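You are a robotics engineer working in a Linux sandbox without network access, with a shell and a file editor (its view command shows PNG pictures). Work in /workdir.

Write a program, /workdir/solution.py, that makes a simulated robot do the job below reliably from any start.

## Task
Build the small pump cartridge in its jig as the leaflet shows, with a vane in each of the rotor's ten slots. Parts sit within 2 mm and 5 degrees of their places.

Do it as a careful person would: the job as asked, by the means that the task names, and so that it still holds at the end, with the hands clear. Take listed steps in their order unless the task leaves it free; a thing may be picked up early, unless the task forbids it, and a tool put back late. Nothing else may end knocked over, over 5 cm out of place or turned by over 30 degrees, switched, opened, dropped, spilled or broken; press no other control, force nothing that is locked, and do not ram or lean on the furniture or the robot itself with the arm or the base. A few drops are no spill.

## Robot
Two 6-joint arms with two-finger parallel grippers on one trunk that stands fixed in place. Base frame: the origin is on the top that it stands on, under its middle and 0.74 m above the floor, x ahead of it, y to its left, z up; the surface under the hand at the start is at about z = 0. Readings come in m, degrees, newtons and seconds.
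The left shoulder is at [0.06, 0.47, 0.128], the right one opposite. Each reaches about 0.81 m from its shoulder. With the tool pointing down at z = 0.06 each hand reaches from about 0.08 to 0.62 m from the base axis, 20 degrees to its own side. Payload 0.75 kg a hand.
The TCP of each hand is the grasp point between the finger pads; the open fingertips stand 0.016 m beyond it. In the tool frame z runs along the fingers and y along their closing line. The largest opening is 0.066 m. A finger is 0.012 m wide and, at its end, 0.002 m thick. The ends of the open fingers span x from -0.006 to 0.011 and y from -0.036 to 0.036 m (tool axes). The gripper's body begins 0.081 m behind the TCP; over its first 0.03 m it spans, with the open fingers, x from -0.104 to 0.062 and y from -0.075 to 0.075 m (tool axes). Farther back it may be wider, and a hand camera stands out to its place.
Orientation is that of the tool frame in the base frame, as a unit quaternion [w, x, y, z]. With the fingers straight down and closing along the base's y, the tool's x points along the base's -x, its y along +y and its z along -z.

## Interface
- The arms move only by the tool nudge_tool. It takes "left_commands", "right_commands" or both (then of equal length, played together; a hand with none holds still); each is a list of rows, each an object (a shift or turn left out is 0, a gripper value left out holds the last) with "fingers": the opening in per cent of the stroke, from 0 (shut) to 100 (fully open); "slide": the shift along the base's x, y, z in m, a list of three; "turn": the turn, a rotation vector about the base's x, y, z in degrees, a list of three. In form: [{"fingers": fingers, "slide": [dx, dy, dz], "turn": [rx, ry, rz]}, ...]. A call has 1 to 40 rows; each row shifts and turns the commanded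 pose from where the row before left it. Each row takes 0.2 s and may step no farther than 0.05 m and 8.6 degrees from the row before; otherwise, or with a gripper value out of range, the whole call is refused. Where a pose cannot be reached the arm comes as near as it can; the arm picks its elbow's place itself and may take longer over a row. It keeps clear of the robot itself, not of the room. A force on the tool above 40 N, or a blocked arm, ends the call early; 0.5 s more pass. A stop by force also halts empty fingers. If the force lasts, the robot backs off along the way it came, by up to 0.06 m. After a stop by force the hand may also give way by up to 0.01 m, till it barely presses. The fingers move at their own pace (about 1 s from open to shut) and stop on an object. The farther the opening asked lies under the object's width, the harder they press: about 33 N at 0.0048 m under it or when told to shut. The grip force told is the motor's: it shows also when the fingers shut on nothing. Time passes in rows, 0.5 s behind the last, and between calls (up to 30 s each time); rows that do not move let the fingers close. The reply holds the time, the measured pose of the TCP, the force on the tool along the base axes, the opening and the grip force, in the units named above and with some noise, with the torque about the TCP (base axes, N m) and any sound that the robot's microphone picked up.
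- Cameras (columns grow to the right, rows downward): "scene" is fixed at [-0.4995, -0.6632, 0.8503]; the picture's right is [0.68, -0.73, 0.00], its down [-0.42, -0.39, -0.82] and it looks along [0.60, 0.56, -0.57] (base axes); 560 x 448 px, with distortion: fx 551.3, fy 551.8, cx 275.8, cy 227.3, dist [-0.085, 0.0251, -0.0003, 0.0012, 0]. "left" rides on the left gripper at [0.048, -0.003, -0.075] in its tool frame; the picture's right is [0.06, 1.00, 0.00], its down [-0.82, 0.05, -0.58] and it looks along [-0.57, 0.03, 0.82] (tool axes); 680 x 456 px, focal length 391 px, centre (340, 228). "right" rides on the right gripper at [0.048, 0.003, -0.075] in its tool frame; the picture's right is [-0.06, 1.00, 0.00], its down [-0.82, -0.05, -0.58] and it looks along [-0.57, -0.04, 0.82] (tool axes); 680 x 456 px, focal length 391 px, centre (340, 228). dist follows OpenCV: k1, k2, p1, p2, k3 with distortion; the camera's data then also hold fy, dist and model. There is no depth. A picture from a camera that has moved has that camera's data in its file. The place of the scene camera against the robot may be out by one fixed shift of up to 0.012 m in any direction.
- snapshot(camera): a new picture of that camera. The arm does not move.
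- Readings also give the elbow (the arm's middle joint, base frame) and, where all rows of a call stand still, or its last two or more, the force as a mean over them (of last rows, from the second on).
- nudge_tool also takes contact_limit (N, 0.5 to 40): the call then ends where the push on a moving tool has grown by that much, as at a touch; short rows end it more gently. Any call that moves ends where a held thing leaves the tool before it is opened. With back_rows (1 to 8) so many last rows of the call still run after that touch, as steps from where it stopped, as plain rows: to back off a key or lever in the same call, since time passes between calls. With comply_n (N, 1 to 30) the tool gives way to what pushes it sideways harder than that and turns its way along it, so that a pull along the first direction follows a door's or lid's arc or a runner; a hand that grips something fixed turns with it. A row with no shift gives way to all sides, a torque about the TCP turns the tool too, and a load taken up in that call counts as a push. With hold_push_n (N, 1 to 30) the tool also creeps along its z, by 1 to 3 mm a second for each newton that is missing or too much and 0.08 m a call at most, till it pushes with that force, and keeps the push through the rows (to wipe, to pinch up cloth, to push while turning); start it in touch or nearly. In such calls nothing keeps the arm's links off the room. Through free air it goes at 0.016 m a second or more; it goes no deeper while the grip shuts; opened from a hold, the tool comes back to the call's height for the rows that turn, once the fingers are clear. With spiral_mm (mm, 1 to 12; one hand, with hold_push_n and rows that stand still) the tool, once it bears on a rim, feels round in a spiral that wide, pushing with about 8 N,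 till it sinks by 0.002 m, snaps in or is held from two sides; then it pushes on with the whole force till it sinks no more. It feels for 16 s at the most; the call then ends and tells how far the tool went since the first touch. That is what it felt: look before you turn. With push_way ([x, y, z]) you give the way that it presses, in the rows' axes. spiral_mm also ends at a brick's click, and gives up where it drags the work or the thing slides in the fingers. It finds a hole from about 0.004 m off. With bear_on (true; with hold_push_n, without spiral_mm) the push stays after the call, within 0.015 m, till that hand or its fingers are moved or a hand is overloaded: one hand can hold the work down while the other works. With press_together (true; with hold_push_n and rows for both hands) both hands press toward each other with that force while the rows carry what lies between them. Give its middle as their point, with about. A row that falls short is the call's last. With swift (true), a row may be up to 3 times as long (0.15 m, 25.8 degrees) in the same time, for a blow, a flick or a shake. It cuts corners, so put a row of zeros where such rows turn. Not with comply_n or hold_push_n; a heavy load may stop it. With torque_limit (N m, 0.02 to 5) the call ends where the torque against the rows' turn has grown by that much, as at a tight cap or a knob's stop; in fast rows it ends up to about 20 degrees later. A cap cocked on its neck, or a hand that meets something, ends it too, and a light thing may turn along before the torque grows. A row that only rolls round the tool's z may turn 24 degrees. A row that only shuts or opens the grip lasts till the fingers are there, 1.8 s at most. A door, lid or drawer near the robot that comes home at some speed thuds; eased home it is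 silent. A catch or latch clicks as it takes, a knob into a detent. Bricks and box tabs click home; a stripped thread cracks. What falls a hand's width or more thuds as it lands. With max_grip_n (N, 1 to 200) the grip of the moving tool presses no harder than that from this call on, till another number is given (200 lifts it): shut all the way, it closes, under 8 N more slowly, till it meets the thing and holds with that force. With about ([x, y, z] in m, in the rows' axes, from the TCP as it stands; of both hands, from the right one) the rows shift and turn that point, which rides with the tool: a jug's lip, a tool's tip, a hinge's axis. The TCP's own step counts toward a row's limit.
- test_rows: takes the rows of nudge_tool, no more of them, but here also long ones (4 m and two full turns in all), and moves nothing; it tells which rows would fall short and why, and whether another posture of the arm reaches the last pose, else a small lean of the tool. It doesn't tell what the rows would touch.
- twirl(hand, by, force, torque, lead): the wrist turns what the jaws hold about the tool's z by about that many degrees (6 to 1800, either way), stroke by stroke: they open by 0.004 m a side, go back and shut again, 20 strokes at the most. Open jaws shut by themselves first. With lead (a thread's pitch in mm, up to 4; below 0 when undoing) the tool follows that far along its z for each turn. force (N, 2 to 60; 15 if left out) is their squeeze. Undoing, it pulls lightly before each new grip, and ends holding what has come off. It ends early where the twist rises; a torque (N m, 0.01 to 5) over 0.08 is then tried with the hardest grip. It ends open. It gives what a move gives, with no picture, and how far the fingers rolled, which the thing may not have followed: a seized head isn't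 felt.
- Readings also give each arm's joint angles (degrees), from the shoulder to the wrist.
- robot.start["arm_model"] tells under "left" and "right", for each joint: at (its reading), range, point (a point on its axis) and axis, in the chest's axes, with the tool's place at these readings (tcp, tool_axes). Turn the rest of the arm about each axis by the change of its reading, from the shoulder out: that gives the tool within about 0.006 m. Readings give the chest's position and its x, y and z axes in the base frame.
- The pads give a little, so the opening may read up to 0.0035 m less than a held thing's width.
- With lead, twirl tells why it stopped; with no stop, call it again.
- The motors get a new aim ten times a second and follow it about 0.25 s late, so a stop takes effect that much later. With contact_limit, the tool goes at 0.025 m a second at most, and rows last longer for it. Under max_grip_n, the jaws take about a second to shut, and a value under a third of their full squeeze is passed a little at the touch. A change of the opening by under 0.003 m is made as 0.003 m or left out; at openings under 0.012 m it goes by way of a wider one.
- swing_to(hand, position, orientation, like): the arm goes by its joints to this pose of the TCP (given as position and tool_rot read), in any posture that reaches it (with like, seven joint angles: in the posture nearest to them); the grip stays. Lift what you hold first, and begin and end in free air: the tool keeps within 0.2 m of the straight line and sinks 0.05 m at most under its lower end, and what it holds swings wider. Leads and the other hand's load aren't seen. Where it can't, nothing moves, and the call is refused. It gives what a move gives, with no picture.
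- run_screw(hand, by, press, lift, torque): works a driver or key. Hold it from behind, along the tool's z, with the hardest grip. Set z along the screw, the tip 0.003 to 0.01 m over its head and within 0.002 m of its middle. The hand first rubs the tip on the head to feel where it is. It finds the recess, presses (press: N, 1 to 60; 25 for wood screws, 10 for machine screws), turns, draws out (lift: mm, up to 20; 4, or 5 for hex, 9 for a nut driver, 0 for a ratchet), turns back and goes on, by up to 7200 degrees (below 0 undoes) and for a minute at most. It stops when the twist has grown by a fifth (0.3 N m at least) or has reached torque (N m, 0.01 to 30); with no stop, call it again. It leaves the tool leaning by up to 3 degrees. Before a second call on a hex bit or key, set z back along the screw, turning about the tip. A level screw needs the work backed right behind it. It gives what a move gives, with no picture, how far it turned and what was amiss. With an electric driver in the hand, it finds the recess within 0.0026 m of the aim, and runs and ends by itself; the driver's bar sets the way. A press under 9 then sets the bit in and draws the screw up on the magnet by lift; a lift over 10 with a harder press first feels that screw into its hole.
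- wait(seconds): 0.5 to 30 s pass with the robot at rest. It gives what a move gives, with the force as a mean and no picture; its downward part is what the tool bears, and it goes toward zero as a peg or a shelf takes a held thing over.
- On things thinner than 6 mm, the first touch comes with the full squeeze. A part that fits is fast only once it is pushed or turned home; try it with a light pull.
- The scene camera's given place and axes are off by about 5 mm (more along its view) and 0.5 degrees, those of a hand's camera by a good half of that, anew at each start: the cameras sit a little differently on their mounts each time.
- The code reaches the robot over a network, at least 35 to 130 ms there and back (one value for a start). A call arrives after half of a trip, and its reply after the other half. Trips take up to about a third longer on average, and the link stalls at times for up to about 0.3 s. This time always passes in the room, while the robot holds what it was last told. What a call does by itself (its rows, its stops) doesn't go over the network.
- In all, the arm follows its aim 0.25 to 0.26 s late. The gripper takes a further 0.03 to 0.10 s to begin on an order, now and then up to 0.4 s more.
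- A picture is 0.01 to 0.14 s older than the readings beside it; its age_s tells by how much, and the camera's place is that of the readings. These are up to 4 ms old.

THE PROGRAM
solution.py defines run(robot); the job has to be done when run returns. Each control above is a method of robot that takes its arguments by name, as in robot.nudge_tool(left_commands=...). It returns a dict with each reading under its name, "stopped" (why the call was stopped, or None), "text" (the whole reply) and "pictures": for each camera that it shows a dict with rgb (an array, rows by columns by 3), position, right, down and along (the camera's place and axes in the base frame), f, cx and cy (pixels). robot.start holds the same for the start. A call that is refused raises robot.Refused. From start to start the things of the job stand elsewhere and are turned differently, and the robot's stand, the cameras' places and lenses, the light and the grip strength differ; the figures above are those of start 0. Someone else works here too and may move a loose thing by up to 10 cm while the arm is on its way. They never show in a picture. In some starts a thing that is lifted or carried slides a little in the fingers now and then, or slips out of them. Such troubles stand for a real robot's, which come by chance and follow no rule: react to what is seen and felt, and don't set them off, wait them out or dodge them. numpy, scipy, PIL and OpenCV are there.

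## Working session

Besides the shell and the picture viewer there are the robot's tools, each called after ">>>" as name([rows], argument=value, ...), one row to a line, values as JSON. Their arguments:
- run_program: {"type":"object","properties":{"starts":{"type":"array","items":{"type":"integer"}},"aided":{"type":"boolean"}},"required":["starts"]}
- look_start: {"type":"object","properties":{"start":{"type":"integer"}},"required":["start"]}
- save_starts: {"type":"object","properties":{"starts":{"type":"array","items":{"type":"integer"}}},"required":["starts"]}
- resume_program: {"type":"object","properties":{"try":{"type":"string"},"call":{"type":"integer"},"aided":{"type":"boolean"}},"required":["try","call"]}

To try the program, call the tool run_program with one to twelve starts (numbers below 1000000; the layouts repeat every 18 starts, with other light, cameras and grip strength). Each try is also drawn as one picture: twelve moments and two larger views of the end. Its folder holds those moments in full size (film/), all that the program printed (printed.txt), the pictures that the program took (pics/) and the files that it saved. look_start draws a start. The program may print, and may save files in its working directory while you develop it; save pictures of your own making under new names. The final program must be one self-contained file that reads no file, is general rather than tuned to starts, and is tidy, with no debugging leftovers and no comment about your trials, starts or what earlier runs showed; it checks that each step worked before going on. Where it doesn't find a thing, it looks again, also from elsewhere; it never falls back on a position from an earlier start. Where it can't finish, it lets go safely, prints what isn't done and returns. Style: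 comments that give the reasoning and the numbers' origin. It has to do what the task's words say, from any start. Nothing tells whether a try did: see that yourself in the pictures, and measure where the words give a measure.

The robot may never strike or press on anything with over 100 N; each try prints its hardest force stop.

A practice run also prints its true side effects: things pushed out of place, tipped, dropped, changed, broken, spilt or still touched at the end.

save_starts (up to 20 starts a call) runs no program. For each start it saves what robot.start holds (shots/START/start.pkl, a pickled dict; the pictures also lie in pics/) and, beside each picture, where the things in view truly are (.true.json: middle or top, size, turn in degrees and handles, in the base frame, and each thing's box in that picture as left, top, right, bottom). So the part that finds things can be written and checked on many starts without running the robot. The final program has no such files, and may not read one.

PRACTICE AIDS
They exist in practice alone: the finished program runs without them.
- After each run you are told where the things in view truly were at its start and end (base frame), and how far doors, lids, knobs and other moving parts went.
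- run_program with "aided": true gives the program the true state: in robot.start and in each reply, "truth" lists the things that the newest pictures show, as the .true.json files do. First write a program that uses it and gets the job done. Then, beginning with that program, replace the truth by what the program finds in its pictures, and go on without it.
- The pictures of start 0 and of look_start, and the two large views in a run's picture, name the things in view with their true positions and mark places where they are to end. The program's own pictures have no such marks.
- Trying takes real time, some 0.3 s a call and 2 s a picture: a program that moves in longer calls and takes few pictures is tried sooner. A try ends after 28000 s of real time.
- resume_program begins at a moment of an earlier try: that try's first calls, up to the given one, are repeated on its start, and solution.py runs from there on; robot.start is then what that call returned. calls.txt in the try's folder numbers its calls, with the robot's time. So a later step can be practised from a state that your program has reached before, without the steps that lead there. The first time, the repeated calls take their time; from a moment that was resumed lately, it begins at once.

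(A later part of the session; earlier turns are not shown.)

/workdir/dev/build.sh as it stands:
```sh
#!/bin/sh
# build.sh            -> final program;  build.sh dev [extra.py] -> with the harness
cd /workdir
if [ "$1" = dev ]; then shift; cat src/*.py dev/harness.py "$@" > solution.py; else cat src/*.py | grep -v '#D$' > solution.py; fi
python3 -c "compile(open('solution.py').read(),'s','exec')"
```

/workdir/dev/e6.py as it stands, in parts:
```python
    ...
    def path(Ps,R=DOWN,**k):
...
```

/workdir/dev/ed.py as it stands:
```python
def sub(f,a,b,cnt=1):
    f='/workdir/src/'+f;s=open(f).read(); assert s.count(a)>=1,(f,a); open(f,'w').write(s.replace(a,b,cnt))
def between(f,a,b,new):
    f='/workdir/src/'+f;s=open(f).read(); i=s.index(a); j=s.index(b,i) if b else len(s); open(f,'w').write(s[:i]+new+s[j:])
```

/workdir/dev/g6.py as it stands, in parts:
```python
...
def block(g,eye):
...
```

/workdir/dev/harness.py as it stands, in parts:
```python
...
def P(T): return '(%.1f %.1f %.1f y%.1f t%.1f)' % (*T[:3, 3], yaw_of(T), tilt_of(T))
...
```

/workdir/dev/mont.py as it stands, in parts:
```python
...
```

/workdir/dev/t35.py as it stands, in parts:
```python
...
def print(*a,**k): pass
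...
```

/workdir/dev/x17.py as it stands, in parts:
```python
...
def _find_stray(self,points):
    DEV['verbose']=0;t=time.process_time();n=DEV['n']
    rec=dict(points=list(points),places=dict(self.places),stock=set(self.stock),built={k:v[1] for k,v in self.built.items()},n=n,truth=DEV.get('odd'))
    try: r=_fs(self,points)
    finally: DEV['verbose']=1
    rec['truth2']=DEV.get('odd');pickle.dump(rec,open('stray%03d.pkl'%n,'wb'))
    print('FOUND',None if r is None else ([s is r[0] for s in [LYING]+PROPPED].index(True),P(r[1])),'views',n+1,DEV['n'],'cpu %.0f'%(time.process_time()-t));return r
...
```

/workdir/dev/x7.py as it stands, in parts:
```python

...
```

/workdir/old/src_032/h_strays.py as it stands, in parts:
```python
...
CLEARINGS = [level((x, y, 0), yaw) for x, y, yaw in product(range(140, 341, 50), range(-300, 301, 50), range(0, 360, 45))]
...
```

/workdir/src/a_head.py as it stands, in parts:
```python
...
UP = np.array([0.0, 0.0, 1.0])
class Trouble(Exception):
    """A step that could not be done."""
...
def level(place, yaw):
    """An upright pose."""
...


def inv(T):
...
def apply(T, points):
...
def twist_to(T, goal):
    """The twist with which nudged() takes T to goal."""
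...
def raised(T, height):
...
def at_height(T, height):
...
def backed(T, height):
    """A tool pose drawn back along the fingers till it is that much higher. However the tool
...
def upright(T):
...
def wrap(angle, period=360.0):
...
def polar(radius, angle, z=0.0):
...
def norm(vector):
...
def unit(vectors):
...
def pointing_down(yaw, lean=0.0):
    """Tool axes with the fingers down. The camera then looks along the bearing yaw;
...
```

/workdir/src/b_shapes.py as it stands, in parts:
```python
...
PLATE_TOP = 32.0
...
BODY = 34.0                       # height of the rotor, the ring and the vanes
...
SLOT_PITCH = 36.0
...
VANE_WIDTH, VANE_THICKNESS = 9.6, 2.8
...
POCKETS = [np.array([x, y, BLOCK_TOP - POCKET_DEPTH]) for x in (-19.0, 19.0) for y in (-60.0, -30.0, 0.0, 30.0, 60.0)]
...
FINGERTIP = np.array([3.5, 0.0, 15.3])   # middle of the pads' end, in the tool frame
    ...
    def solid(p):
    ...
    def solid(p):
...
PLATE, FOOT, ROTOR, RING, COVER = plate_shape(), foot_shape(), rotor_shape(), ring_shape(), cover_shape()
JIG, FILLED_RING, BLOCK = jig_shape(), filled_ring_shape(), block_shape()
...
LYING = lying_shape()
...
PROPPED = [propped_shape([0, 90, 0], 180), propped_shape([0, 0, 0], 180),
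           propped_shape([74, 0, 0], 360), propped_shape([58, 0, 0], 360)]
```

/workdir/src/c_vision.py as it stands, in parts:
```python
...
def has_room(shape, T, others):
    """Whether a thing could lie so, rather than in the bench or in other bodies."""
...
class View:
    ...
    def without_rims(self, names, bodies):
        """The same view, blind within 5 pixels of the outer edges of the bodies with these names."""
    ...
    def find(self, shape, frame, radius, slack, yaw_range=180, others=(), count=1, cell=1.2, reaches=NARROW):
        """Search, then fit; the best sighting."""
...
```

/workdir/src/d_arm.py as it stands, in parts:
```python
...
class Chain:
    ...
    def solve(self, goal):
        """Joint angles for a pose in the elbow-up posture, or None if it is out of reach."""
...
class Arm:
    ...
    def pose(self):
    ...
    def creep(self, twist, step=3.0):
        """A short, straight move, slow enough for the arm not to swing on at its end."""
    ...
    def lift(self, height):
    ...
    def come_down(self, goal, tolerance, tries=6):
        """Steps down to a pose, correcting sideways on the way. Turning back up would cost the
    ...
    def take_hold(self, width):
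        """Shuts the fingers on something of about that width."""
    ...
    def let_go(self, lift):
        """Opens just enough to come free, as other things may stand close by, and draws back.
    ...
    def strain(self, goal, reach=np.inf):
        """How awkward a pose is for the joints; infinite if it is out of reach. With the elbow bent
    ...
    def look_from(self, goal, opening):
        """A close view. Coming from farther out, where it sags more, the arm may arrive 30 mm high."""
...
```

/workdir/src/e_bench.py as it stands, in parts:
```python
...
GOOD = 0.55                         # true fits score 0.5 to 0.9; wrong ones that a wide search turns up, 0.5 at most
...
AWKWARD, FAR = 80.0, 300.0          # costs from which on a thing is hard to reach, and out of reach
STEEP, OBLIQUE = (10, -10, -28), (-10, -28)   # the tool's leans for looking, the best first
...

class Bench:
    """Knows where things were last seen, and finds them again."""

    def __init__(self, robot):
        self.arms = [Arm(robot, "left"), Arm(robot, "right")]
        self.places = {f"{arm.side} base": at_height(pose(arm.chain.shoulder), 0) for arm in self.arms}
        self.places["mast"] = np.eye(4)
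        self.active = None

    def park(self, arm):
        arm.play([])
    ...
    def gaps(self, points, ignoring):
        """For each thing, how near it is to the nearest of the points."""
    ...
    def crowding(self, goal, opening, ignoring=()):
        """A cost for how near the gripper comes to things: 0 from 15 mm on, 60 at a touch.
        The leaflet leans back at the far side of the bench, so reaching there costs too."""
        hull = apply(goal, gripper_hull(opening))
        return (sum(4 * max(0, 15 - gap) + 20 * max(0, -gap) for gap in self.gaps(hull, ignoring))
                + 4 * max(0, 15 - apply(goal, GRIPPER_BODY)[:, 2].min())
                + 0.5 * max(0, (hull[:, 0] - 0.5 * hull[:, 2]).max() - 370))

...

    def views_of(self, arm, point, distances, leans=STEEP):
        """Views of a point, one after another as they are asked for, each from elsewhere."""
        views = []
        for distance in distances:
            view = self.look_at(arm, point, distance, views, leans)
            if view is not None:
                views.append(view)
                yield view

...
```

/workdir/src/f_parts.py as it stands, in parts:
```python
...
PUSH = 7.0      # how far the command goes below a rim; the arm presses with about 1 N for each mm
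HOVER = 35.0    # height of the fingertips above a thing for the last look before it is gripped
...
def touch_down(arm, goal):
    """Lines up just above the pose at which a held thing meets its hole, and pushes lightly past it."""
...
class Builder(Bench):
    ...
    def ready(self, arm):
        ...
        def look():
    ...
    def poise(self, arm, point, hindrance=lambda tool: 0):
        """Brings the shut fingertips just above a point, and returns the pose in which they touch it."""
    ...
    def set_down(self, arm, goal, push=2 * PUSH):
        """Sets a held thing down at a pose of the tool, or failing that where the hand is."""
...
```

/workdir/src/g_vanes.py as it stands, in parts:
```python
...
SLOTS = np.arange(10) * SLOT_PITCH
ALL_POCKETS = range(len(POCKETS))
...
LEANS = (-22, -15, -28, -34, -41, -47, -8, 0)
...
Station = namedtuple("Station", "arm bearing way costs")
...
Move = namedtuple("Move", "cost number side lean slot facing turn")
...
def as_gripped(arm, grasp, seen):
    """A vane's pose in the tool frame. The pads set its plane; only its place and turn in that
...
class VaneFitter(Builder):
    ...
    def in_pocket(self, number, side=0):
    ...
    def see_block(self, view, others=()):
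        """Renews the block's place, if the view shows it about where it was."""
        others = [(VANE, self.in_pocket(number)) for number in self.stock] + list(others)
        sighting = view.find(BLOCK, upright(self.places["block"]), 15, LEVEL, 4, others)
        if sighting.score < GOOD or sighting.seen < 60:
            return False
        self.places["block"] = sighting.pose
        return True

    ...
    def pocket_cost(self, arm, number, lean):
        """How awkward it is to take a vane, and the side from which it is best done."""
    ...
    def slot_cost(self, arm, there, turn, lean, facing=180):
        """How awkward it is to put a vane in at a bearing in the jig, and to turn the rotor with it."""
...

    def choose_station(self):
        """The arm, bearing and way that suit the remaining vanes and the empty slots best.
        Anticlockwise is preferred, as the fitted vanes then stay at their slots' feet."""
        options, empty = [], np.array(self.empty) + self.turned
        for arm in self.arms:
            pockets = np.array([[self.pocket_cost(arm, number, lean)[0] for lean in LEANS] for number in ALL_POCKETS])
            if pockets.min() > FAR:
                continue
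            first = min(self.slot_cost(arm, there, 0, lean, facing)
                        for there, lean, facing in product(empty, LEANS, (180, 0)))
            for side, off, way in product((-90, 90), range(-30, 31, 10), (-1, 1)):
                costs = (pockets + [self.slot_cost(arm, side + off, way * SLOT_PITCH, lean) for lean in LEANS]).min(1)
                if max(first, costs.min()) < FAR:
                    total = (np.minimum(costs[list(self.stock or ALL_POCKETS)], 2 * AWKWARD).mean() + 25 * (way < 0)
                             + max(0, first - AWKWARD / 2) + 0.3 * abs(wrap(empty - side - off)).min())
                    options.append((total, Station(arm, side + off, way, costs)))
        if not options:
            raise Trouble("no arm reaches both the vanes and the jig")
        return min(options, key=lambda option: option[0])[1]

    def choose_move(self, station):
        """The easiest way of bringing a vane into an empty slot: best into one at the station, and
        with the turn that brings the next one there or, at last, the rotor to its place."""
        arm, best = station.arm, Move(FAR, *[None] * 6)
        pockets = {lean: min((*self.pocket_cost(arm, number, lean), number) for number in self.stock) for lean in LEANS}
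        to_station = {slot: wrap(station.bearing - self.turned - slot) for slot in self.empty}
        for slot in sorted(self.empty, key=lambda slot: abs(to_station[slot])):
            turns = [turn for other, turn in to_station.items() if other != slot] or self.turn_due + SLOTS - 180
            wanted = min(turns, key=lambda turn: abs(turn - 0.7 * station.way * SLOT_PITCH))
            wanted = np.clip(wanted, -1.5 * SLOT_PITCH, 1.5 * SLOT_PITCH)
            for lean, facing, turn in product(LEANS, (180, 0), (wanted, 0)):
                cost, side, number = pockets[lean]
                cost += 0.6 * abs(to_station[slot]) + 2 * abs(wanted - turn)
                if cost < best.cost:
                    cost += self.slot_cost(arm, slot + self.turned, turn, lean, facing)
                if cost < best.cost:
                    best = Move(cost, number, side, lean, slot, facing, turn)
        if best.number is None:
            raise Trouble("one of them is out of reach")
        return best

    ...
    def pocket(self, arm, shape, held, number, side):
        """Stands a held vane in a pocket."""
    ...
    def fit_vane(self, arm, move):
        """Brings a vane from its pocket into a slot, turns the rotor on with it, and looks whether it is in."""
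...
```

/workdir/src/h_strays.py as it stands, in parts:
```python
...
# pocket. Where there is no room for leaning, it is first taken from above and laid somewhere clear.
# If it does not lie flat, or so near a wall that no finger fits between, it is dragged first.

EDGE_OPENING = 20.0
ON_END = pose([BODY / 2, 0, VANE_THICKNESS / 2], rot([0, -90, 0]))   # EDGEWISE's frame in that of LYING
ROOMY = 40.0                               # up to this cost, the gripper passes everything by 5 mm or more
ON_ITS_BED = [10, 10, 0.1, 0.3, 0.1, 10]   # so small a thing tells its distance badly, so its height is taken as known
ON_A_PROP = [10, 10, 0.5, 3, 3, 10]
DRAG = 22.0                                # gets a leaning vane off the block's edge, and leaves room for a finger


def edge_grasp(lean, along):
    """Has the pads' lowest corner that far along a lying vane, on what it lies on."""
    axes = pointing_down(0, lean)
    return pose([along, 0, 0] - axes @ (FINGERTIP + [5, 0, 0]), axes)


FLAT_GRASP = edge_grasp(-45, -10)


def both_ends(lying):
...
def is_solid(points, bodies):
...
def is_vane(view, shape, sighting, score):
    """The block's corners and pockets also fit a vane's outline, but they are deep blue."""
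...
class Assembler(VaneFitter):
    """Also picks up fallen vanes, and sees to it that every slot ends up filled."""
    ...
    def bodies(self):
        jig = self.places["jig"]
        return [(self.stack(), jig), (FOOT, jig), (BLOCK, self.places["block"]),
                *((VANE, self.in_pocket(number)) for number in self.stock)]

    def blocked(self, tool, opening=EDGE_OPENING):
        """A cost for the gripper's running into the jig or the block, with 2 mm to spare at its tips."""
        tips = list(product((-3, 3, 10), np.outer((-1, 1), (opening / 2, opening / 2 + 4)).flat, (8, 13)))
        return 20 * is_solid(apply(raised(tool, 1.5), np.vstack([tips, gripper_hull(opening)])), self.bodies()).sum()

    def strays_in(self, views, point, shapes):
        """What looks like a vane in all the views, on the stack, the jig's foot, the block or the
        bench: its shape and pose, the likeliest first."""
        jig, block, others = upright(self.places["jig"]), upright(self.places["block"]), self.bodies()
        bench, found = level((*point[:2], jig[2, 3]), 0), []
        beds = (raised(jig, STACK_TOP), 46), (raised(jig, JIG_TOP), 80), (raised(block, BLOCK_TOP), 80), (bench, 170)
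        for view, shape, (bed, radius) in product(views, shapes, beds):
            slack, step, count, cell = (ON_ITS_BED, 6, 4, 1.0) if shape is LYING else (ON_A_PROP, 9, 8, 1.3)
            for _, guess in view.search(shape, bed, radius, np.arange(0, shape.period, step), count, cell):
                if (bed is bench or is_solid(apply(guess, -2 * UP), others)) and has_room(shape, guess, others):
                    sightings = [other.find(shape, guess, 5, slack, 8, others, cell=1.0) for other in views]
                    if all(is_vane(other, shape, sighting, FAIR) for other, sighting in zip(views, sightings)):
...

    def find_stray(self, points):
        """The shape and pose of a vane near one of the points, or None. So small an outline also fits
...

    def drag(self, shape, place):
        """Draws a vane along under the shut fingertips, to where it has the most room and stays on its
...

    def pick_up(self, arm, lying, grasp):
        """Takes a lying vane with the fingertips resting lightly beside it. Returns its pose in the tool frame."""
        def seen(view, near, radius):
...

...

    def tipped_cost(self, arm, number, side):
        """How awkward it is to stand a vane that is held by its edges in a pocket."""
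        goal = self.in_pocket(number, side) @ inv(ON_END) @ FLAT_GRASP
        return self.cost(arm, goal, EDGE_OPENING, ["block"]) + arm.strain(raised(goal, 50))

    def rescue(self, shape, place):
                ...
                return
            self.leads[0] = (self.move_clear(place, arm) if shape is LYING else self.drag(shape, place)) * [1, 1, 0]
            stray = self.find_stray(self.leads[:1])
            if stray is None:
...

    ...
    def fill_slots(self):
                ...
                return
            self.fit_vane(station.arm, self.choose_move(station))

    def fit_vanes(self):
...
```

View /workdir/pics/m1.png

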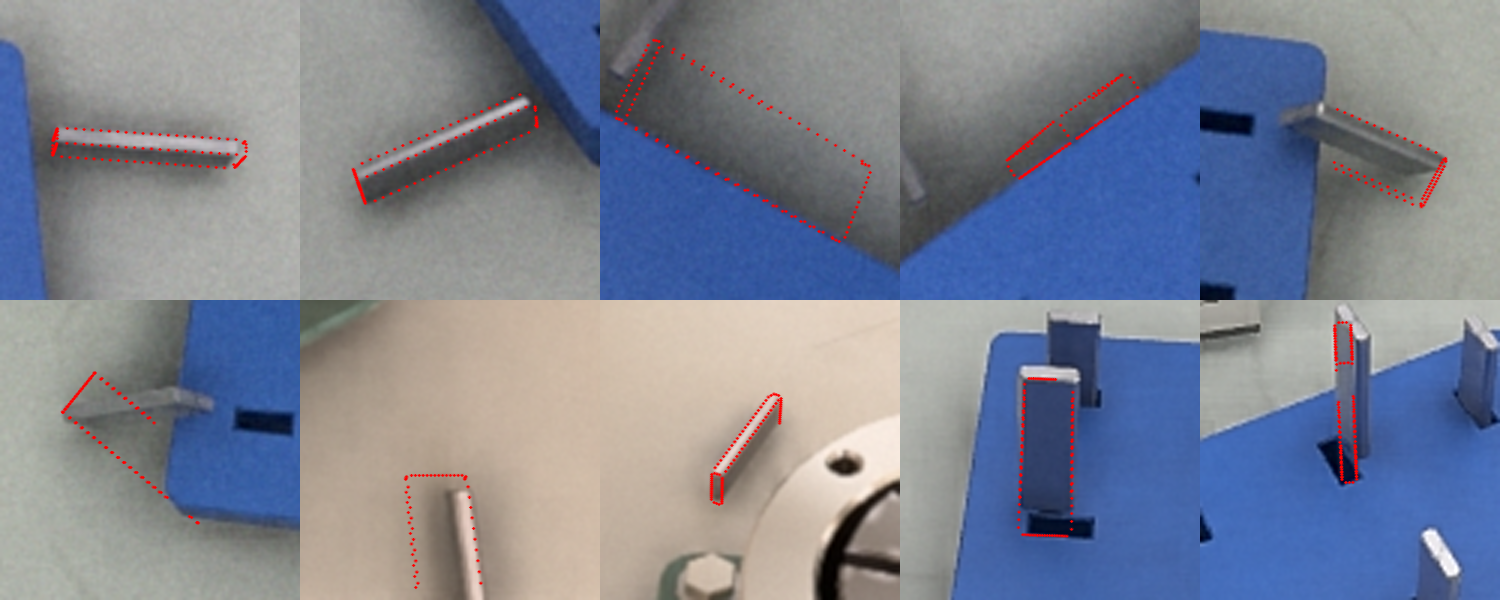

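```bash
cd /workdir/dev && cp -r ../src ../old/src_056 && cat > e.py <<'EOF'
from ed import *
h='h_strays.py'
sub(h,'''# If it does not lie flat, or so near a wall that no finger fits between, it is dragged first.

EDGE_OPENING = 20.0
''','''# If it does not lie flat, it is pushed over first.

EDGE_OPENING = VANE_WIDTH + 10
''')
sub(h,'''DRAG = 22.0                                # gets a leaning vane off the block's edge, and leaves room for a finger


def edge_grasp(lean, along):
    """Has the pads' lowest corner that far along a lying vane, on what it lies on."""
    axes = pointing_down(0, lean)
    return pose([along, 0, 0] - axes @ (FINGERTIP + [5, 0, 0]), axes)


FLAT_GRASP = edge_grasp(-45, -10)
''','''SWEEP = 22.0                               # gets a leaning vane off the block's edge


def edge_grasp(lean, along, yaw=0):
    """Has the pads' lowest corner that far along a lying vane, on what it lies on."""
    axes = pointing_down(yaw, lean)
    return pose(polar(along, yaw) - axes @ (FINGERTIP + [5, 0, 0]), axes)


def width_in(grasp):
    return norm(grasp[:2, 1] * [BODY, VANE_WIDTH])


FLAT_GRASP = edge_grasp(-45, -10)
# Beside a wall, where no finger fits between, it is taken by its ends.
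PLAIN_GRASPS = [*starmap(edge_grasp, product((0, -20), (-5, -12, 4))),
                *starmap(edge_grasp, product((-10, -20), (-5, -8), [90]))]
''')
sub(h,'''    def blocked(self, tool, opening=EDGE_OPENING):''','''    def blocked(self, tool, opening):''')
sub(h,'''                if (bed is bench or is_solid(apply(guess, -2 * UP), others)) and has_room(shape, guess, others):
''','''                if shape is not LYING and guess[0, 3] > LEAFLET + 20:
                    continue   # its drawing is full of such lines
                if (bed is bench or is_solid(apply(guess, -2 * UP), others)) and has_room(shape, guess, others):
''')
between(h,'''    def find_stray(self, points):''','''    def pick_up(''','''    def confirmed(self, arm, shape, place, witnesses):
        """So small an outline also fits on other things, so it has to show again in a close view from
        elsewhere. A propped one shows well only from its side, and gets two such views. Returns its pose or None."""
        distances, leans, slack = ([160], STEEP, ON_ITS_BED) if shape is LYING else ([170, 170], OBLIQUE, ON_A_PROP)
        for view in self.views_of(arm, apply(place, UP * shape.faces[-1] / 2), distances, leans, witnesses):
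            sighting = view.find(shape, place, 8, slack, 16, self.bodies())
            print('STRAY?', [s is shape for s in [LYING] + PROPPED].index(True), P(sighting.pose), sighting.score)  #D
            if is_vane(view, shape, sighting, GOOD):
                return upright(sighting.pose)
        return None

    def find_stray(self, points):
        """The shape and pose of a vane near one of the points, or None. A propped one is little more
        than a line, so it has to show in both the first views, and away from straight rims."""
        for point in points:
            arm = min(self.arms, key=lambda arm: norm((point - arm.chain.shoulder)[:2]) - 150 * (arm is self.active))
            self.ready(arm)
            views = list(self.views_of(arm, point, (220, 250)))
            rimless = [view.without_rims(("foot", "block"), self.bodies()) for view in views]
            for witnesses, shapes in [([view], [LYING]) for view in views] + [(rimless, PROPPED)]:
                for shape, place in self.strays_in(witnesses, point, shapes)[:2]:
                    place = self.confirmed(arm, shape, place, witnesses)
                    if place is not None:
                        return shape, place
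        return None

    def push_over(self, shape, place):
        """Sweeps the shut fingertips over a propped vane, across its faces, to the side where it has
        more room and stays on its bed. Returns where to look for it."""
        def hindrance(way):
            room = [way * share + (x, y, 4) for share in (0.5, 1) for x in range(-20, 21, 5) for y in range(-14, 15, 4)]
            return (is_solid(apply(place, room), self.bodies()).sum()
                    - 4 * is_solid(apply(place, way - 2 * UP), self.bodies()))
        arm, way = self.active, min(polar(SWEEP, 90), polar(SWEEP, -90), key=hindrance)
        top = max(z for z in np.arange(0, BODY, 0.5) if shape.solid(UP * z))
        print('DRAG', arm.side, P(place), way, top, hindrance(way))  #D
        # Starting a little short, fingertips that miss a narrow top still push it over.
        touch_down(arm, self.poise(arm, apply(place, UP * top - 2 * unit(way)), lambda tool: self.blocked(tool, 0)))
        arm.creep(np.r_[place[:3, :3] @ way, 0, 0, 0], step=2)
        arm.lift(45)
        return apply(place, way)

''')
between(h,'''        jig = self.places["jig"]
        self.ready(arm)
        lying = pose(''','''    def tipped_cost(''','''        jig, width = self.places["jig"], width_in(grasp)
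        self.ready(arm)
        lying = pose((self.places["jig"] - jig)[:3, 3]) @ lying   # if the other arm found it: the two see things apart
        lying = seen(arm.look_from(backed(lying @ pose([-10, 0, 0]) @ grasp, HOVER), width + 10), lying, 30)
        for tries_left in (2, 1, 0):
            arm.come_down(raised(lying @ grasp, 12), 1.5)
            arm.come_down(raised(lying @ grasp, 4), 0.6)
            # A leaning hand presses with over 4 N for each mm, so it feels its way down.
            for _ in range(6):
                arm.creep(np.r_[-2 * UP, 0, 0, 0])
                print('  feel down', round((arm.pose - lying @ grasp)[2, 3], 1), arm.force)  #D
                if arm.force[2] > 8:
                    break
            # The fingertips now rest on its bed, which tells its true height.
            lying = seen(arm.look(), raised(lying, (arm.pose - lying @ grasp)[2, 3]), 10)
            print('touched', twist_to(lying @ grasp, arm.pose), arm.force)  #D
            if norm((arm.pose - lying @ grasp)[:2, 3]) < 3 or not tries_left:
                break
            arm.lift(16)
        arm.take_hold(width)
        held = as_gripped(arm, grasp, lying)
        arm.lift(45)
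        return held

    def leaning_cost(self, arm, end):
        """How awkward it is to take a lying vane in such a way that it can be stood up. An arm
        whose wrist comes straight on the way up does not get any higher."""
        goal = end @ FLAT_GRASP
        cost = self.cost(arm, goal)
        angles = arm.chain.solve(raised(goal, 80)) if cost < ROOMY else None
        if angles is None:
            return cost + ROOMY
        return cost + self.blocked(goal, EDGE_OPENING) + 2 * max(0, 30 - angles[4])

    def move_clear(self, lying, stander):
        """Lays a vane where the arm that is to stand it up has room to lean. Returns that place."""
        def awkwardness(arm, end, grasp):
            opening = width_in(grasp) + 10
            return self.cost(arm, end @ grasp, opening, ["jig", "block"]) + self.blocked(end @ grasp, opening)
        arm, lying, grasp = min(product(self.arms, both_ends(lying), PLAIN_GRASPS), key=lambda way: awkwardness(*way))
        # 65 mm keep the vane and the fingertips clear of the jig's foot and the block's corners too.
        clearings = [point + UP * self.places["jig"][2, 3] for point in CLEARINGS if min(self.gaps([point], ())) > 65]
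        spots = [(cost + self.cost(arm, end @ grasp) + 0.02 * norm((end - lying)[:3, 3]), end)
                 for spot in starmap(level, product(clearings, range(0, 360, 45)))
                 for cost in [self.leaning_cost(stander, spot)] if cost < ROOMY / 2 for end in both_ends(spot)]
        cost, spot = min(spots, key=lambda pair: pair[0], default=(np.inf, None))
        if cost > ROOMY:
            raise Trouble("there is no clear place for it within reach")
        print('CLEAR', arm.side, P(spot), cost, awkwardness(arm, lying, grasp), round(width_in(grasp)))  #D
        self.pick_up(arm, lying, grasp)
        self.set_down(arm, at_height(spot, arm.jig[2, 3]) @ grasp, PUSH)
        arm.let_go(40)
        return spot[:3, 3]

''')
sub(h,'''        """How awkward it is to stand a vane that is held by its edges in a pocket."""
        goal = self.in_pocket(number, side) @ inv(ON_END) @ FLAT_GRASP
        return self.cost(arm, goal, EDGE_OPENING, ["block"]) + arm.strain(raised(goal, 50))
''','''        """How awkward it is to stand a vane that is held by its edges in a pocket. Over one of the
        last pockets, the camera sees little of the block."""
        goal = self.in_pocket(number, side) @ inv(ON_END) @ FLAT_GRASP
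        return (self.cost(arm, goal, EDGE_OPENING, ["block"]) + arm.strain(raised(goal, 50))
                + 0.2 * abs(POCKETS[number][1]))
''')
sub(h,'''            self.leads[0] = (self.move_clear(place, arm) if shape is LYING else self.drag(shape, place)) * [1, 1, 0]
''','''            point = self.move_clear(place, arm) if shape is LYING else self.push_over(shape, place)
            self.leads[0] = point * [1, 1, 0]
''')
e='e_bench.py'
sub(e,'''    def views_of(self, arm, point, distances, leans=STEEP):''','''    def views_of(self, arm, point, distances, leans=STEEP, earlier=()):''')
sub(e,'''        views = []
        for distance in distances:''','''        views = list(earlier)
        for distance in distances:''')
sub(e,'''.max() - 370))''','''.max() - LEAFLET))''')
sub(e,'''        """A cost for how near the gripper comes to things: 0 from 15 mm on, 60 at a touch.
        The leaflet leans back at the far side of the bench, so reaching there costs too."""''','''        """A cost for how near the gripper comes to things: 0 from 15 mm on, 60 at a touch.
        Reaching towards the leaflet costs too."""''')
sub(e,'''

class Bench:''','''LEAFLET = 370.0                     # it stands somewhere beyond this x, leaning back


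class Bench:''')
g='g_vanes.py'
sub(g,'sighting.score < GOOD or sighting.seen < 60','sighting.score < GOOD or sighting.seen < 40')
EOF
python3 e.py && cd .. && sh dev/build.sh && sed -n '/^# What the gripper has/,/^class Bench/p' src/e_bench.py && ls runs/04[7-9]_*/ringed.pkl runs/05[0-2]_*/ringed.pkl runs/056*/ringed.pkl | wc -l; ls shots | head -30 | tr '\n' ' '
```

```text
# What the gripper has to keep clear of: half sizes of a box, the radius of a rim round it, its top.
BULK = {"jig": (0, 0, 46, PIN_TOP), "rotor": (0, 0, 31, BODY), "ring": (0, 0, 46, BODY),
        "cover": (0, 0, 46, BOSS_TOP), "block": (24, 62, 0, 38), "mast": (0, 0, 40, 500),
        "left base": (0, 0, 60, 180), "right base": (0, 0, 60, 180)}
LEAFLET = 370.0                     # it stands somewhere beyond this x, leaning back


class Bench:
80
0 1 10 100 102 11 110 12 13 133 135 137 138 14 15 16 17 2 3 4 40 5 6 7 8 9 95 
```

```bash
cd /workdir/dev && cat > t49.py <<'EOF'
from lib import *
import os,multiprocessing as mp
cv2.setNumThreads(1)
S={s.name:s for s in (ROTOR,FILLED_RING,COVER)}
class R: pass
def load(path):
    n=int(path.split('start')[1].split('/')[0])%18;r=R();r.start=pickle.load(open('/workdir/shots/%d/start.pkl'%n,'rb'));b=Assembler(r)
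    d=pickle.load(open(path,'rb'));b.places,b.stock,b.empty=d['places'],d['stock'],d['empty'];b.built={k:(S[k],v) for k,v in d['built'].items()}
    for a,s in zip(b.arms,d['arms']):
        a.__dict__.update(s)
        if a.side==d['active']: b.active=a
    return b,n
def new_station(self):
        options, empty, stock = [], np.array(self.empty) + self.turned, list(self.stock or ALL_POCKETS)
        for arm in self.arms:
            pockets = np.array([[self.pocket_cost(arm, number, lean)[0] for lean in LEANS] for number in ALL_POCKETS])
            if pockets.min() > FAR:
                continue
            first = min(self.slot_cost(arm, there, 0, lean, facing) + taking
                        for there, (lean, taking), facing in product(empty, zip(LEANS, pockets.min(0)), (180, 0)))
            for side, off, way in product((-90, 90), range(-30, 31, 10), (-1, 1)):
                costs = (pockets + [self.slot_cost(arm, side + off, way * SLOT_PITCH, lean) for lean in LEANS]).min(1)
                if max(first, costs.min()) < FAR:
                    total = (np.minimum(costs[stock], 2 * AWKWARD).mean() + 25 * (way < 0)
                             + max(0, first - AWKWARD/2 - costs.min()) + 0.3 * abs(wrap(empty - side - off)).min())
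                    options.append((total, Station(arm, side + off, way, costs)))
        return min(options, key=lambda option: option[0])[1]
def f(s): return '%s %d %d'%(s.arm.side[0],s.bearing,s.way)
def job(p):
    b,n=load(p);old=b.choose_station();out='%2d %s | %s'%(n,f(old),f(new_station(b)))
    for left in (4,1):
        b.stock=set(np.argsort(-old.costs)[:left].tolist());b.empty=list(SLOTS[:left]);b.built['rotor']=ROTOR,level(UP*PLATE_TOP,old.bearing-SLOTS[left-1]*(old.way>0))
        out+=' || '
        for s in (b.choose_station(),new_station(b)):
            try: c=b.choose_move(s).cost
            except Trouble: c=999
            out+='%s (%.0f/%.0f) '%(f(s),c,s.costs[list(b.stock)].min())
    return out
if __name__=='__main__':
    J={}
    for p in sorted(glob.glob('/workdir/runs/04[7-9]_*/ringed.pkl')): J[int(p.split('start')[1].split('/')[0])%18]=p
    with mp.Pool(2) as p:
        for l in p.imap(job,[J[k] for k in sorted(J)]): print(l,flush=True)
EOF
time python3 t49.py
```

```text
 0 r -90 1 | r -90 1 || r -90 1 (29/29) r -90 1 (29/29)  || r -90 1 (30/30) r -90 1 (30/30) 
 1 r -90 1 | r -90 1 || r -90 1 (38/38) r -90 1 (38/38)  || r -90 1 (40/40) r -90 1 (40/40) 
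 2 l 120 1 | l 120 1 || l 120 1 (31/31) l 120 1 (31/31)  || l 120 1 (77/77) l 120 1 (77/77) 
 3 l 90 1 | l 90 1 || l 90 1 (36/36) l 90 1 (36/36)  || l 90 1 (40/40) l 90 1 (40/40) 
 4 r -90 1 | r -90 1 || r -90 1 (28/28) r -90 1 (28/28)  || r -90 1 (31/31) r -90 1 (31/31) 
 5 r -120 1 | r -120 1 || l 120 1 (40/27) l 120 1 (40/27)  || l -110 1 (51/39) l -110 1 (51/39) 
 6 r -90 1 | r -90 1 || r -90 1 (28/28) r -90 1 (28/28)  || r -90 1 (32/32) r -90 1 (32/32) 
 7 r -100 1 | r -100 1 || r -100 1 (40/40) r -100 1 (40/40)  || r -100 1 (38/43) r -100 1 (38/43) 
 8 r -90 1 | r -90 1 || r -90 1 (28/28) r -90 1 (28/28)  || r -90 1 (28/28) r -90 1 (28/28) 
 9 r -110 1 | r -110 1 || r -110 1 (38/38) r -110 1 (38/38)  || l -110 1 (55/55) l -110 1 (55/55) 
10 r -90 1 | r -90 1 || r -90 1 (32/32) r -90 1 (32/32)  || r -90 1 (32/32) r -90 1 (32/32) 
11 r -110 1 | r -110 1 || l 120 1 (51/26) l 120 1 (51/26)  || l -110 1 (40/41) l -110 1 (40/41) 
12 r -100 1 | r -100 1 || r -100 1 (34/34) r -100 1 (34/34)  || r -100 1 (29/34) r -100 1 (29/34) 
13 r -90 1 | r -90 1 || r -90 1 (27/27) r -90 1 (27/27)  || r -90 1 (28/28) r -90 1 (28/28) 
14 r -90 1 | r -90 1 || r -90 1 (27/27) r -90 1 (27/27)  || r -90 1 (27/27) r -90 1 (27/27) 
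15 r -90 1 | r -90 1 || r -90 1 (22/22) r -90 1 (22/22)  || r -90 1 (22/22) r -90 1 (22/22) 
16 r -90 1 | r -90 1 || r -90 1 (38/38) r -90 1 (38/38)  || r -90 1 (86/86) r -90 1 (86/86) 
17 r -90 1 | r -90 1 || r -90 1 (28/28) r -90 1 (28/28)  || r -90 1 (28/28) r -90 1 (28/28) 
real	4m26.843s
user	7m58.760s
sys	0m0.199s
```

```bash
cd /workdir/dev && cat > t50.py <<'EOF'
from t49 import *
b,n=load('/workdir/runs/056_start2/ringed.pkl')
print(sorted(os.path.basename(p) for p in glob.glob('/workdir/runs/056_start2/stray*')))
for nn,stock,empty in ((57,{0,1,5,6},[144,180,216,252]),(124,{5},[144,252])):
    r=pickle.load(open('/workdir/runs/056_start2/stray%03d.pkl'%nn,'rb'));b.places=r['places'];b.built={k:(S[k],v) for k,v in r['built'].items()};b.stock=stock;b.empty=empty
    e=np.array(empty)+b.turned;print(wrap(e))
    for arm in b.arms:
        pockets = np.array([[b.pocket_cost(arm, number, lean)[0] for lean in LEANS] for number in ALL_POCKETS])
        sl=np.array([min(b.slot_cost(arm,t,0,lean,fa) for t in e for fa in (180,0)) for lean in LEANS])
        print(arm.side,'slot',sl,'\n all',pockets.min(0),'\n stock',pockets[list(stock)].min(0))
    print(f(b.choose_station()),f(new_station(b)))
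EOF
python3 t50.py
```

```text
['stray057.pkl', 'stray076.pkl', 'stray093.pkl', 'stray110.pkl', 'stray124.pkl', 'stray135.pkl', 'stray146.pkl', 'stray158.pkl', 'stray170.pkl', 'stray182.pkl', 'stray194.pkl']
[-18.03  17.97  53.97  89.97]
left slot [20.45 21.26 23.44 26.49 30.02 32.95 22.26 23.87] 
 all [ 7.37  6.17  9.19 13.66 59.55   inf  5.22  4.07] 
 stock [15.68 18.04 19.91   inf   inf   inf 25.83 74.5 ]
right slot [  inf   inf   inf   inf 78.02 53.17   inf   inf] 
 all [ 6.44  5.27  9.14 12.71 18.11 34.34  4.15  3.22] 
 stock [ 7.2   5.85  9.14 12.71 18.11 34.34  4.55  3.22]
r -110 1 r -110 1
[ 32.16 140.16]
left slot [27.36 28.73 29.76 32.42 36.6  45.97 30.08 31.72] 
 all [ 7.26  6.08  9.94 18.44   inf   inf  5.15  4.08] 
 stock [inf inf inf inf inf inf inf inf]
right slot [inf inf inf inf inf inf inf inf] 
 all [ 6.71  5.02  9.56 13.   13.34 19.07  4.31  3.17] 
 stock [ 8.27  6.88  9.56 13.57 57.03   inf  5.52  4.06]
l 120 1 l 120 1
```

```bash
cd /workdir/dev && cat > e.py <<'EOF'
from ed import *
g='g_vanes.py'
between(g,'''    def choose_station(self):''','''        to_station = {slot''','''    def choose_station(self):
        """The arm, bearing and way that suit the remaining vanes and the empty slots best.
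        Anticlockwise is preferred, as the fitted vanes then stay at their slots' feet."""
        def effort(station):
            return (np.minimum(station.costs[list(self.stock or ALL_POCKETS)], 2 * AWKWARD).mean()
                    + 25 * (station.way < 0) + 0.3 * abs(wrap(empty - station.bearing)).min())
        options, empty = [], np.array(self.empty) + self.turned
        for arm in self.arms:
            pockets = np.array([[self.pocket_cost(arm, number, lean)[0] for lean in LEANS] for number in ALL_POCKETS])
            if pockets.min() > FAR:
                continue
            stations = []
            for side, off, way in product((-90, 90), range(-30, 31, 10), (-1, 1)):
                costs = (pockets + [self.slot_cost(arm, side + off, way * SLOT_PITCH, lean) for lean in LEANS]).min(1)
                stations += [Station(arm, side + off, way, costs)] * bool(costs.min() < FAR)
            if stations:
                station = min(stations, key=effort)
                # The empty slots may lie where this arm can hardly begin.
                first = self.choose_move(station, ALL_POCKETS).cost - station.costs.min()
                options.append((effort(station) + max(0, first - AWKWARD / 2), station))
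        if not options:
            raise Trouble("no arm reaches both the vanes and the jig")
        return min(options, key=lambda option: option[0])[1]

    def choose_move(self, station, numbers):
        """The easiest way of bringing a vane from one of the pockets into an empty slot: best into one at
        the station, and with the turn that brings the next one there or, at last, the rotor to its place."""
        arm, best = station.arm, Move(FAR, *[None] * 6)
        pockets = {lean: min((*self.pocket_cost(arm, number, lean), number) for number in numbers) for lean in LEANS}
''')
sub(g,'''        if best.number is None:
            raise Trouble("one of them is out of reach")
''','')
sub('h_strays.py','''            self.fit_vane(station.arm, self.choose_move(station))
''','''            move = self.choose_move(station, self.stock)
            if move.number is None:
                raise Trouble("one of them is out of reach")
            self.fit_vane(station.arm, move)
''')
EOF
python3 e.py && cd .. && sh dev/build.sh && cd dev && cat > t51.py <<'EOF'
from t49 import *
def job2(p):
    b,n=load(p);s=b.choose_station();return '%2d %s'%(n,f(s))
if __name__=='__main__':
    b,n=load('/workdir/runs/056_start2/ringed.pkl')
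    for nn,stock,empty in ((57,{0,1,5,6},[144,180,216,252]),(124,{5},[144,180]),(124,{5},[144,252])):
        r=pickle.load(open('/workdir/runs/056_start2/stray%03d.pkl'%nn,'rb'));b.places=r['places'];b.built={k:(S[k],v) for k,v in r['built'].items()};b.stock=stock;b.empty=empty
        print(f(b.choose_station()))
    J={}
    for p in sorted(glob.glob('/workdir/runs/04[7-9]_*/ringed.pkl')): J[int(p.split('start')[1].split('/')[0])%18]=p
    with mp.Pool(2) as p: print(' | '.join(p.map(job2,[J[k] for k in sorted(J)],1)))
EOF
time python3 t51.py
```

```text
l 90 1
l 70 1
l 120 1
 0 r -90 1 |  1 r -90 1 |  2 l 120 1 |  3 l 90 1 |  4 r -90 1 |  5 r -120 1 |  6 r -90 1 |  7 r -100 1 |  8 r -90 1 |  9 r -110 1 | 10 r -90 1 | 11 r -110 1 | 12 r -100 1 | 13 r -90 1 | 14 r -90 1 | 15 r -90 1 | 16 r -90 1 | 17 r -90 1
real	1m10.280s
user	1m53.933s
sys	0m0.196s
```

```bash
cd /workdir && sed -i 's/^NDROP=1/NDROP=2/; s/try: r=_fs(self,points)/try: r=_fs(self,points[:6])/' dev/x17.py && sh dev/build.sh dev dev/x7.py dev/x17.py
```

```text
(no output)
```

>>> run_program(starts=[13,15,9,7,12,2,1,3], aided=true)

```text
start 13: the program ran to its end; ended at 1497 s after 789 calls; force stops 2, the hardest at 45 N; side effects: none; picture: runs/057_start13/film.png
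truly, at the start (base frame, m): slotted rotor middle [0.091, 0.081, 0.017], turned -116.0 degrees; small cam ring middle [0.251, 0.24, 0.017], turned 156.0 degrees; inlet cover middle [0.457, 0.316, 0.014], turned -124.0 degrees; small vane middle [0.242, -0.114, 0.021], turned -1.0 degrees; small vane middle [0.242, -0.144, 0.021], turned -1.0 degrees; small vane middle [0.241, -0.174, 0.021], turned -1.0 degrees; small vane middle [0.241, -0.204, 0.021], turned -1.0 degrees; small vane middle [0.24, -0.234, 0.021], turned -1.0 degrees; small vane middle [0.28, -0.115, 0.021], turned -1.0 degrees; small vane middle [0.28, -0.145, 0.021], turned -1.0 degrees; small vane middle [0.279, -0.175, 0.021], turned -1.0 degrees; small vane middle [0.279, -0.205, 0.021], turned -1.0 degrees; small vane middle [0.278, -0.235, 0.021], turned -1.0 degrees; outlet plate middle [0.27, 0.05, 0.041], turned -90.0 degrees; leaflet middle [0.496, -0.128, 0.133], turned -97.0 degrees; vane block middle [0.26, -0.174, 0.008], turned -91.0 degrees
truly, at the end (base frame, m): slotted rotor middle [0.27, 0.05, 0.049], turned -162.0 degrees; small cam ring middle [0.27, 0.05, 0.049], turned 90.0 degrees; inlet cover middle [0.457, 0.316, 0.014], turned -124.0 degrees; small vane middle [0.187, -0.309, 0.004], turned 180.0 degrees; small vane middle [0.245, 0.042, 0.049], turned 18.0 degrees; small vane middle [0.19, -0.306, 0.001], turned -2.0 degrees; small vane middle [0.27, 0.077, 0.049], turned 88.0 degrees; vane block middle [0.26, -0.175, 0.008], turned -90.0 degrees; leaflet middle [0.496, -0.128, 0.133], turned -97.0 degrees; outlet plate middle [0.27, 0.05, 0.041], turned -90.0 degrees; lid middle [0.62, 0.61, 0.153], turned -80.0 degrees; box of nitrile gloves middle [0.62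, -0.48, 0.033], turned -98.0 degrees

start 15: the program ran to its end; ended at 1771 s after 938 calls; force stops 2, the hardest at 40 N; side effects: none; picture: runs/057_start15/film.png
truly, at the start (base frame, m): slotted rotor middle [0.128, 0.049, 0.017], turned 19.0 degrees; small cam ring middle [0.226, 0.189, 0.017], turned 147.0 degrees; inlet cover middle [0.414, 0.302, 0.014], turned -167.0 degrees; small vane middle [0.335, -0.133, 0.021], turned 19.0 degrees; small vane middle [0.345, -0.161, 0.021], turned 19.0 degrees; small vane middle [0.355, -0.189, 0.021], turned 19.0 degrees; small vane middle [0.351, -0.063, 0.021], turned 19.0 degrees; small vane middle [0.361, -0.092, 0.021], turned 19.0 degrees; small vane middle [0.371, -0.12, 0.021], turned 19.0 degrees; small vane middle [0.381, -0.148, 0.021], turned 19.0 degrees; small vane middle [0.391, -0.177, 0.021], turned 19.0 degrees; outlet plate middle [0.27, 0.05, 0.041], turned -90.0 degrees; vane block middle [0.353, -0.126, 0.008], turned -71.0 degrees; leaflet middle [0.548, -0.064, 0.133], turned -91.0 degrees; box of nitrile gloves middle [0.62, -0.48, 0.033], turned -98.0 degrees
truly, at the end (base frame, m): slotted rotor middle [0.27, 0.05, 0.049], turned -52.0 degrees; small cam ring middle [0.27, 0.05, 0.049], turned 92.0 degrees; inlet cover middle [0.414, 0.302, 0.014], turned -167.0 degrees; small vane middle [0.032, -0.175, 0.001], turned 89.0 degrees; small vane middle [0.316, -0.172, 0.005], turned -160.0 degrees; vane block middle [0.359, -0.119, 0.008], turned -70.0 degrees; outlet plate middle [0.27, 0.05, 0.041], turned -88.0 degrees; box of nitrile gloves middle [0.62, -0.48, 0.033], turned -98.0 degrees; lid middle [0.62, 0.61, 0.153], turned -80.0 degrees

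start 9: the program ran to its end; ended at 1896 s after 917 calls; force stops 0; side effects: none; picture: runs/057_start9/film.png
truly, at the start (base frame, m): slotted rotor middle [0.401, 0.178, 0.017], turned 77.0 degrees; small cam ring middle [0.341, 0.398, 0.017], turned -104.0 degrees; inlet cover middle [0.102, 0.22, 0.014], turned -139.0 degrees; small vane middle [0.285, -0.112, 0.021], turned 21.0 degrees; small vane middle [0.296, -0.14, 0.021], turned 21.0 degrees; outlet plate middle [0.27, 0.15, 0.041], turned -90.0 degrees; vane block middle [0.257, -0.091, 0.008], turned -69.0 degrees; leaflet middle [0.599, 0.046, 0.133], turned -88.0 degrees; box of nitrile gloves middle [0.62, -0.38, 0.033], turned -98.0 degrees
truly, at the end (base frame, m): slotted rotor middle [0.27, 0.15, 0.049], turned 34.0 degrees; small cam ring middle [0.27, 0.15, 0.049], turned -89.0 degrees; inlet cover middle [0.102, 0.22, 0.014], turned -139.0 degrees; small vane middle [0.291, 0.133, 0.049], turned -38.0 degrees; small vane middle [0.277, 0.125, 0.049], turned -74.0 degrees; outlet plate middle [0.27, 0.15, 0.041], turned -89.0 degrees; vane block middle [0.257, -0.088, 0.008], turned -70.0 degrees; box of nitrile gloves middle [0.62, -0.38, 0.033], turned -98.0 degrees

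start 7: the program ran to its end; ended at 2142 s after 1160 calls; force stops 0; side effects: none; picture: runs/057_start7/film.png
truly, at the start (base frame, m): slotted rotor middle [0.146, 0.233, 0.017], turned 161.0 degrees; small cam ring middle [0.365, 0.338, 0.017], turned 65.0 degrees; inlet cover middle [0.388, 0.067, 0.014], turned 162.0 degrees; small vane middle [0.148, 0.102, 0.021], turned -25.0 degrees; small vane middle [0.135, 0.075, 0.021], turned -25.0 degrees; small vane middle [0.122, 0.047, 0.021], turned -25.0 degrees; small vane middle [0.11, 0.02, 0.021], turned -25.0 degrees; small vane middle [0.097, -0.007, 0.021], turned -25.0 degrees; small vane middle [0.182, 0.086, 0.021], turned -25.0 degrees; small vane middle [0.17, 0.059, 0.021], turned -25.0 degrees; small vane middle [0.157, 0.031, 0.021], turned -25.0 degrees; small vane middle [0.144, 0.004, 0.021], turned -25.0 degrees; small vane middle [0.132, -0.023, 0.021], turned -25.0 degrees; outlet plate middle [0.27, 0.15, 0.041], turned -90.0 degrees; vane block middle [0.14, 0.039, 0.008], turned -115.0 degrees; leaflet middle [0.56, 0.144, 0.133], turned -90.0 degrees
truly, at the end (base frame, m): slotted rotor middle [0.27, 0.15, 0.049], turned 77.0 degrees; small cam ring middle [0.27, 0.15, 0.049], turned 90.0 degrees; inlet cover middle [0.394, 0.0, 0.014], turned 161.0 degrees; small vane middle [0.117, 0.056, 0.017], turned -23.0 degrees; small vane middle [0.093, -0.006, 0.017], turned 155.0 degrees; outlet plate middle [0.27, 0.15, 0.041], turned -90.0 degrees; leaflet middle [0.56, 0.144, 0.133], turned -90.0 degrees; box of nitrile gloves middle [0.62, -0.38, 0.033], turned -98.0 degrees

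start 12: the program ran to its end; ended at 1631 s after 939 calls; force stops 0; side effects: none; picture: runs/057_start12/film.png
truly, at the start (base frame, m): slotted rotor middle [0.263, 0.272, 0.017], turned 156.0 degrees; small cam ring middle [0.093, 0.148, 0.017], turned 167.0 degrees; inlet cover middle [0.387, 0.082, 0.014], turned -99.0 degrees; small vane middle [0.257, -0.024, 0.021], turned -31.0 degrees; small vane middle [0.241, -0.05, 0.021], turned -31.0 degrees; small vane middle [0.226, -0.076, 0.021], turned -31.0 degrees; small vane middle [0.21, -0.101, 0.021], turned -31.0 degrees; small vane middle [0.194, -0.127, 0.021], turned -31.0 degrees; small vane middle [0.289, -0.044, 0.021], turned -31.0 degrees; small vane middle [0.274, -0.07, 0.021], turned -31.0 degrees; small vane middle [0.258, -0.095, 0.021], turned -31.0 degrees; small vane middle [0.242, -0.121, 0.021], turned -31.0 degrees; small vane middle [0.227, -0.147, 0.021], turned -31.0 degrees; vane block middle [0.242, -0.086, 0.008], turned -121.0 degrees; outlet plate middle [0.27, 0.15, 0.041], turned -90.0 degrees; leaflet middle [0.584, 0.142, 0.133], turned -84.0 degrees
truly, at the end (base frame, m): small cam ring middle [0.27, 0.15, 0.049], turned 92.0 degrees; inlet cover middle [0.27, 0.15, 0.08], turned -88.0 degrees; outlet plate middle [0.27, 0.15, 0.041], turned -88.0 degrees; vane block middle [0.242, -0.09, 0.008], turned -122.0 degrees; box of nitrile gloves middle [0.62, -0.38, 0.033], turned -98.0 degrees; leaflet middle [0.584, 0.142, 0.133], turned -84.0 degrees

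start 2: the program ran to its end; ended at 1978 s after 1066 calls; force stops 0; side effects: none; picture: runs/057_start2/film.png
truly, at the start (base frame, m): slotted rotor middle [0.063, 0.178, 0.017], turned 92.0 degrees; small cam ring middle [0.438, 0.478, 0.017], turned 107.0 degrees; inlet cover middle [0.279, 0.34, 0.014], turned -89.0 degrees; small vane middle [0.29, 0.046, 0.021], turned -1.0 degrees; small vane middle [0.289, 0.016, 0.021], turned -1.0 degrees; small vane middle [0.289, -0.014, 0.021], turned -1.0 degrees; small vane middle [0.288, -0.044, 0.021], turned -1.0 degrees; small vane middle [0.287, -0.074, 0.021], turned -1.0 degrees; small vane middle [0.328, 0.045, 0.021], turned -1.0 degrees; small vane middle [0.327, 0.015, 0.021], turned -1.0 degrees; small vane middle [0.327, -0.015, 0.021], turned -1.0 degrees; small vane middle [0.326, -0.045, 0.021], turned -1.0 degrees; small vane middle [0.325, -0.075, 0.021], turned -1.0 degrees; vane block middle [0.308, -0.015, 0.008], turned -91.0 degrees; outlet plate middle [0.27, 0.15, 0.041], turned -90.0 degrees; leaflet middle [0.525, 0.127, 0.133], turned -105.0 degrees
truly, at the end (base frame, m): small cam ring middle [0.27, 0.15, 0.049], turned 90.0 degrees; inlet cover middle [0.27, 0.15, 0.08], turned -90.0 degrees; outlet plate middle [0.27, 0.15, 0.041], turned -90.0 degrees; leaflet middle [0.525, 0.127, 0.133], turned -105.0 degrees; box of nitrile gloves middle [0.62, -0.38, 0.033], turned -98.0 degrees

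start 1: the program ran to its end; ended at 2178 s after 1154 calls; force stops 13, the hardest at 45 N; side effects: none; picture: runs/057_start1/film.png
truly, at the start (base frame, m): slotted rotor middle [0.461, 0.345, 0.017], turned -161.0 degrees; small cam ring middle [0.206, 0.384, 0.017], turned 45.0 degrees; inlet cover middle [0.397, 0.178, 0.014], turned 62.0 degrees; outlet plate middle [0.27, 0.05, 0.041], turned -90.0 degrees; leaflet middle [0.605, -0.026, 0.133], turned -91.0 degrees; vane block middle [0.129, -0.011, 0.008], turned -94.0 degrees
truly, at the end (base frame, m): slotted rotor middle [0.27, 0.05, 0.049], turned 106.0 degrees; small cam ring middle [0.27, 0.05, 0.049], turned 72.0 degrees; inlet cover middle [0.397, 0.178, 0.014], turned 62.0 degrees; small vane middle [0.205, 0.009, 0.001], turned 1.0 degrees; small vane middle [0.247, 0.035, 0.049], turned -147.0 degrees; outlet plate middle [0.27, 0.05, 0.041], turned -108.0 degrees; box of nitrile gloves middle [0.62, -0.48, 0.033], turned -98.0 degrees; lid middle [0.62, 0.61, 0.153], turned -80.0 degrees

start 3: the program ran to its end; ended at 1679 s after 826 calls; force stops 0; side effects: none; picture: runs/057_start3/film.png
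truly, at the start (base frame, m): slotted rotor middle [0.201, 0.313, 0.017], turned 138.0 degrees; small cam ring middle [0.319, 0.413, 0.017], turned 97.0 degrees; inlet cover middle [0.349, 0.207, 0.014], turned 50.0 degrees; small vane middle [0.102, 0.045, 0.021], turned 21.0 degrees; small vane middle [0.113, 0.017, 0.021], turned 21.0 degrees; small vane middle [0.124, -0.011, 0.021], turned 21.0 degrees; small vane middle [0.135, -0.039, 0.021], turned 21.0 degrees; small vane middle [0.146, -0.067, 0.021], turned 21.0 degrees; small vane middle [0.138, 0.059, 0.021], turned 21.0 degrees; small vane middle [0.149, 0.031, 0.021], turned 21.0 degrees; small vane middle [0.16, 0.003, 0.021], turned 21.0 degrees; small vane middle [0.17, -0.025, 0.021], turned 21.0 degrees; small vane middle [0.181, -0.053, 0.021], turned 21.0 degrees; vane block middle [0.142, -0.004, 0.008], turned -69.0 degrees; outlet plate middle [0.22, 0.15, 0.041], turned -90.0 degrees; leaflet middle [0.544, 0.085, 0.133], turned -93.0 degrees
truly, at the end (base frame, m): slotted rotor middle [0.22, 0.15, 0.049], turned 87.0 degrees; small cam ring middle [0.22, 0.15, 0.049], turned 89.0 degrees; inlet cover middle [0.349, 0.207, 0.014], turned 50.0 degrees; small vane middle [0.234, 0.266, 0.005], turned -106.0 degrees; small vane middle [0.219, 0.123, 0.049], turned -94.0 degrees; small vane middle [0.203, 0.129, 0.049], turned -130.0 degrees; small vane middle [0.245, 0.157, 0.049], turned 14.0 degrees; small vane middle [0.245, 0.14, 0.049], turned -23.0 degrees; small vane middle [0.235, 0.126, 0.049], turned -59.0 degrees; small vane middle [0.237, 0.171, 0.049], turned 49.0 degrees; outlet plate middle [0.22, 0.15, 0.041], turned -91.0 degrees; box of nitrile gloves middle [0.57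, -0.38, 0.033], turned -98.0 degrees; leaflet middle [0.544, 0.085, 0.133], turned -93.0 degrees
```

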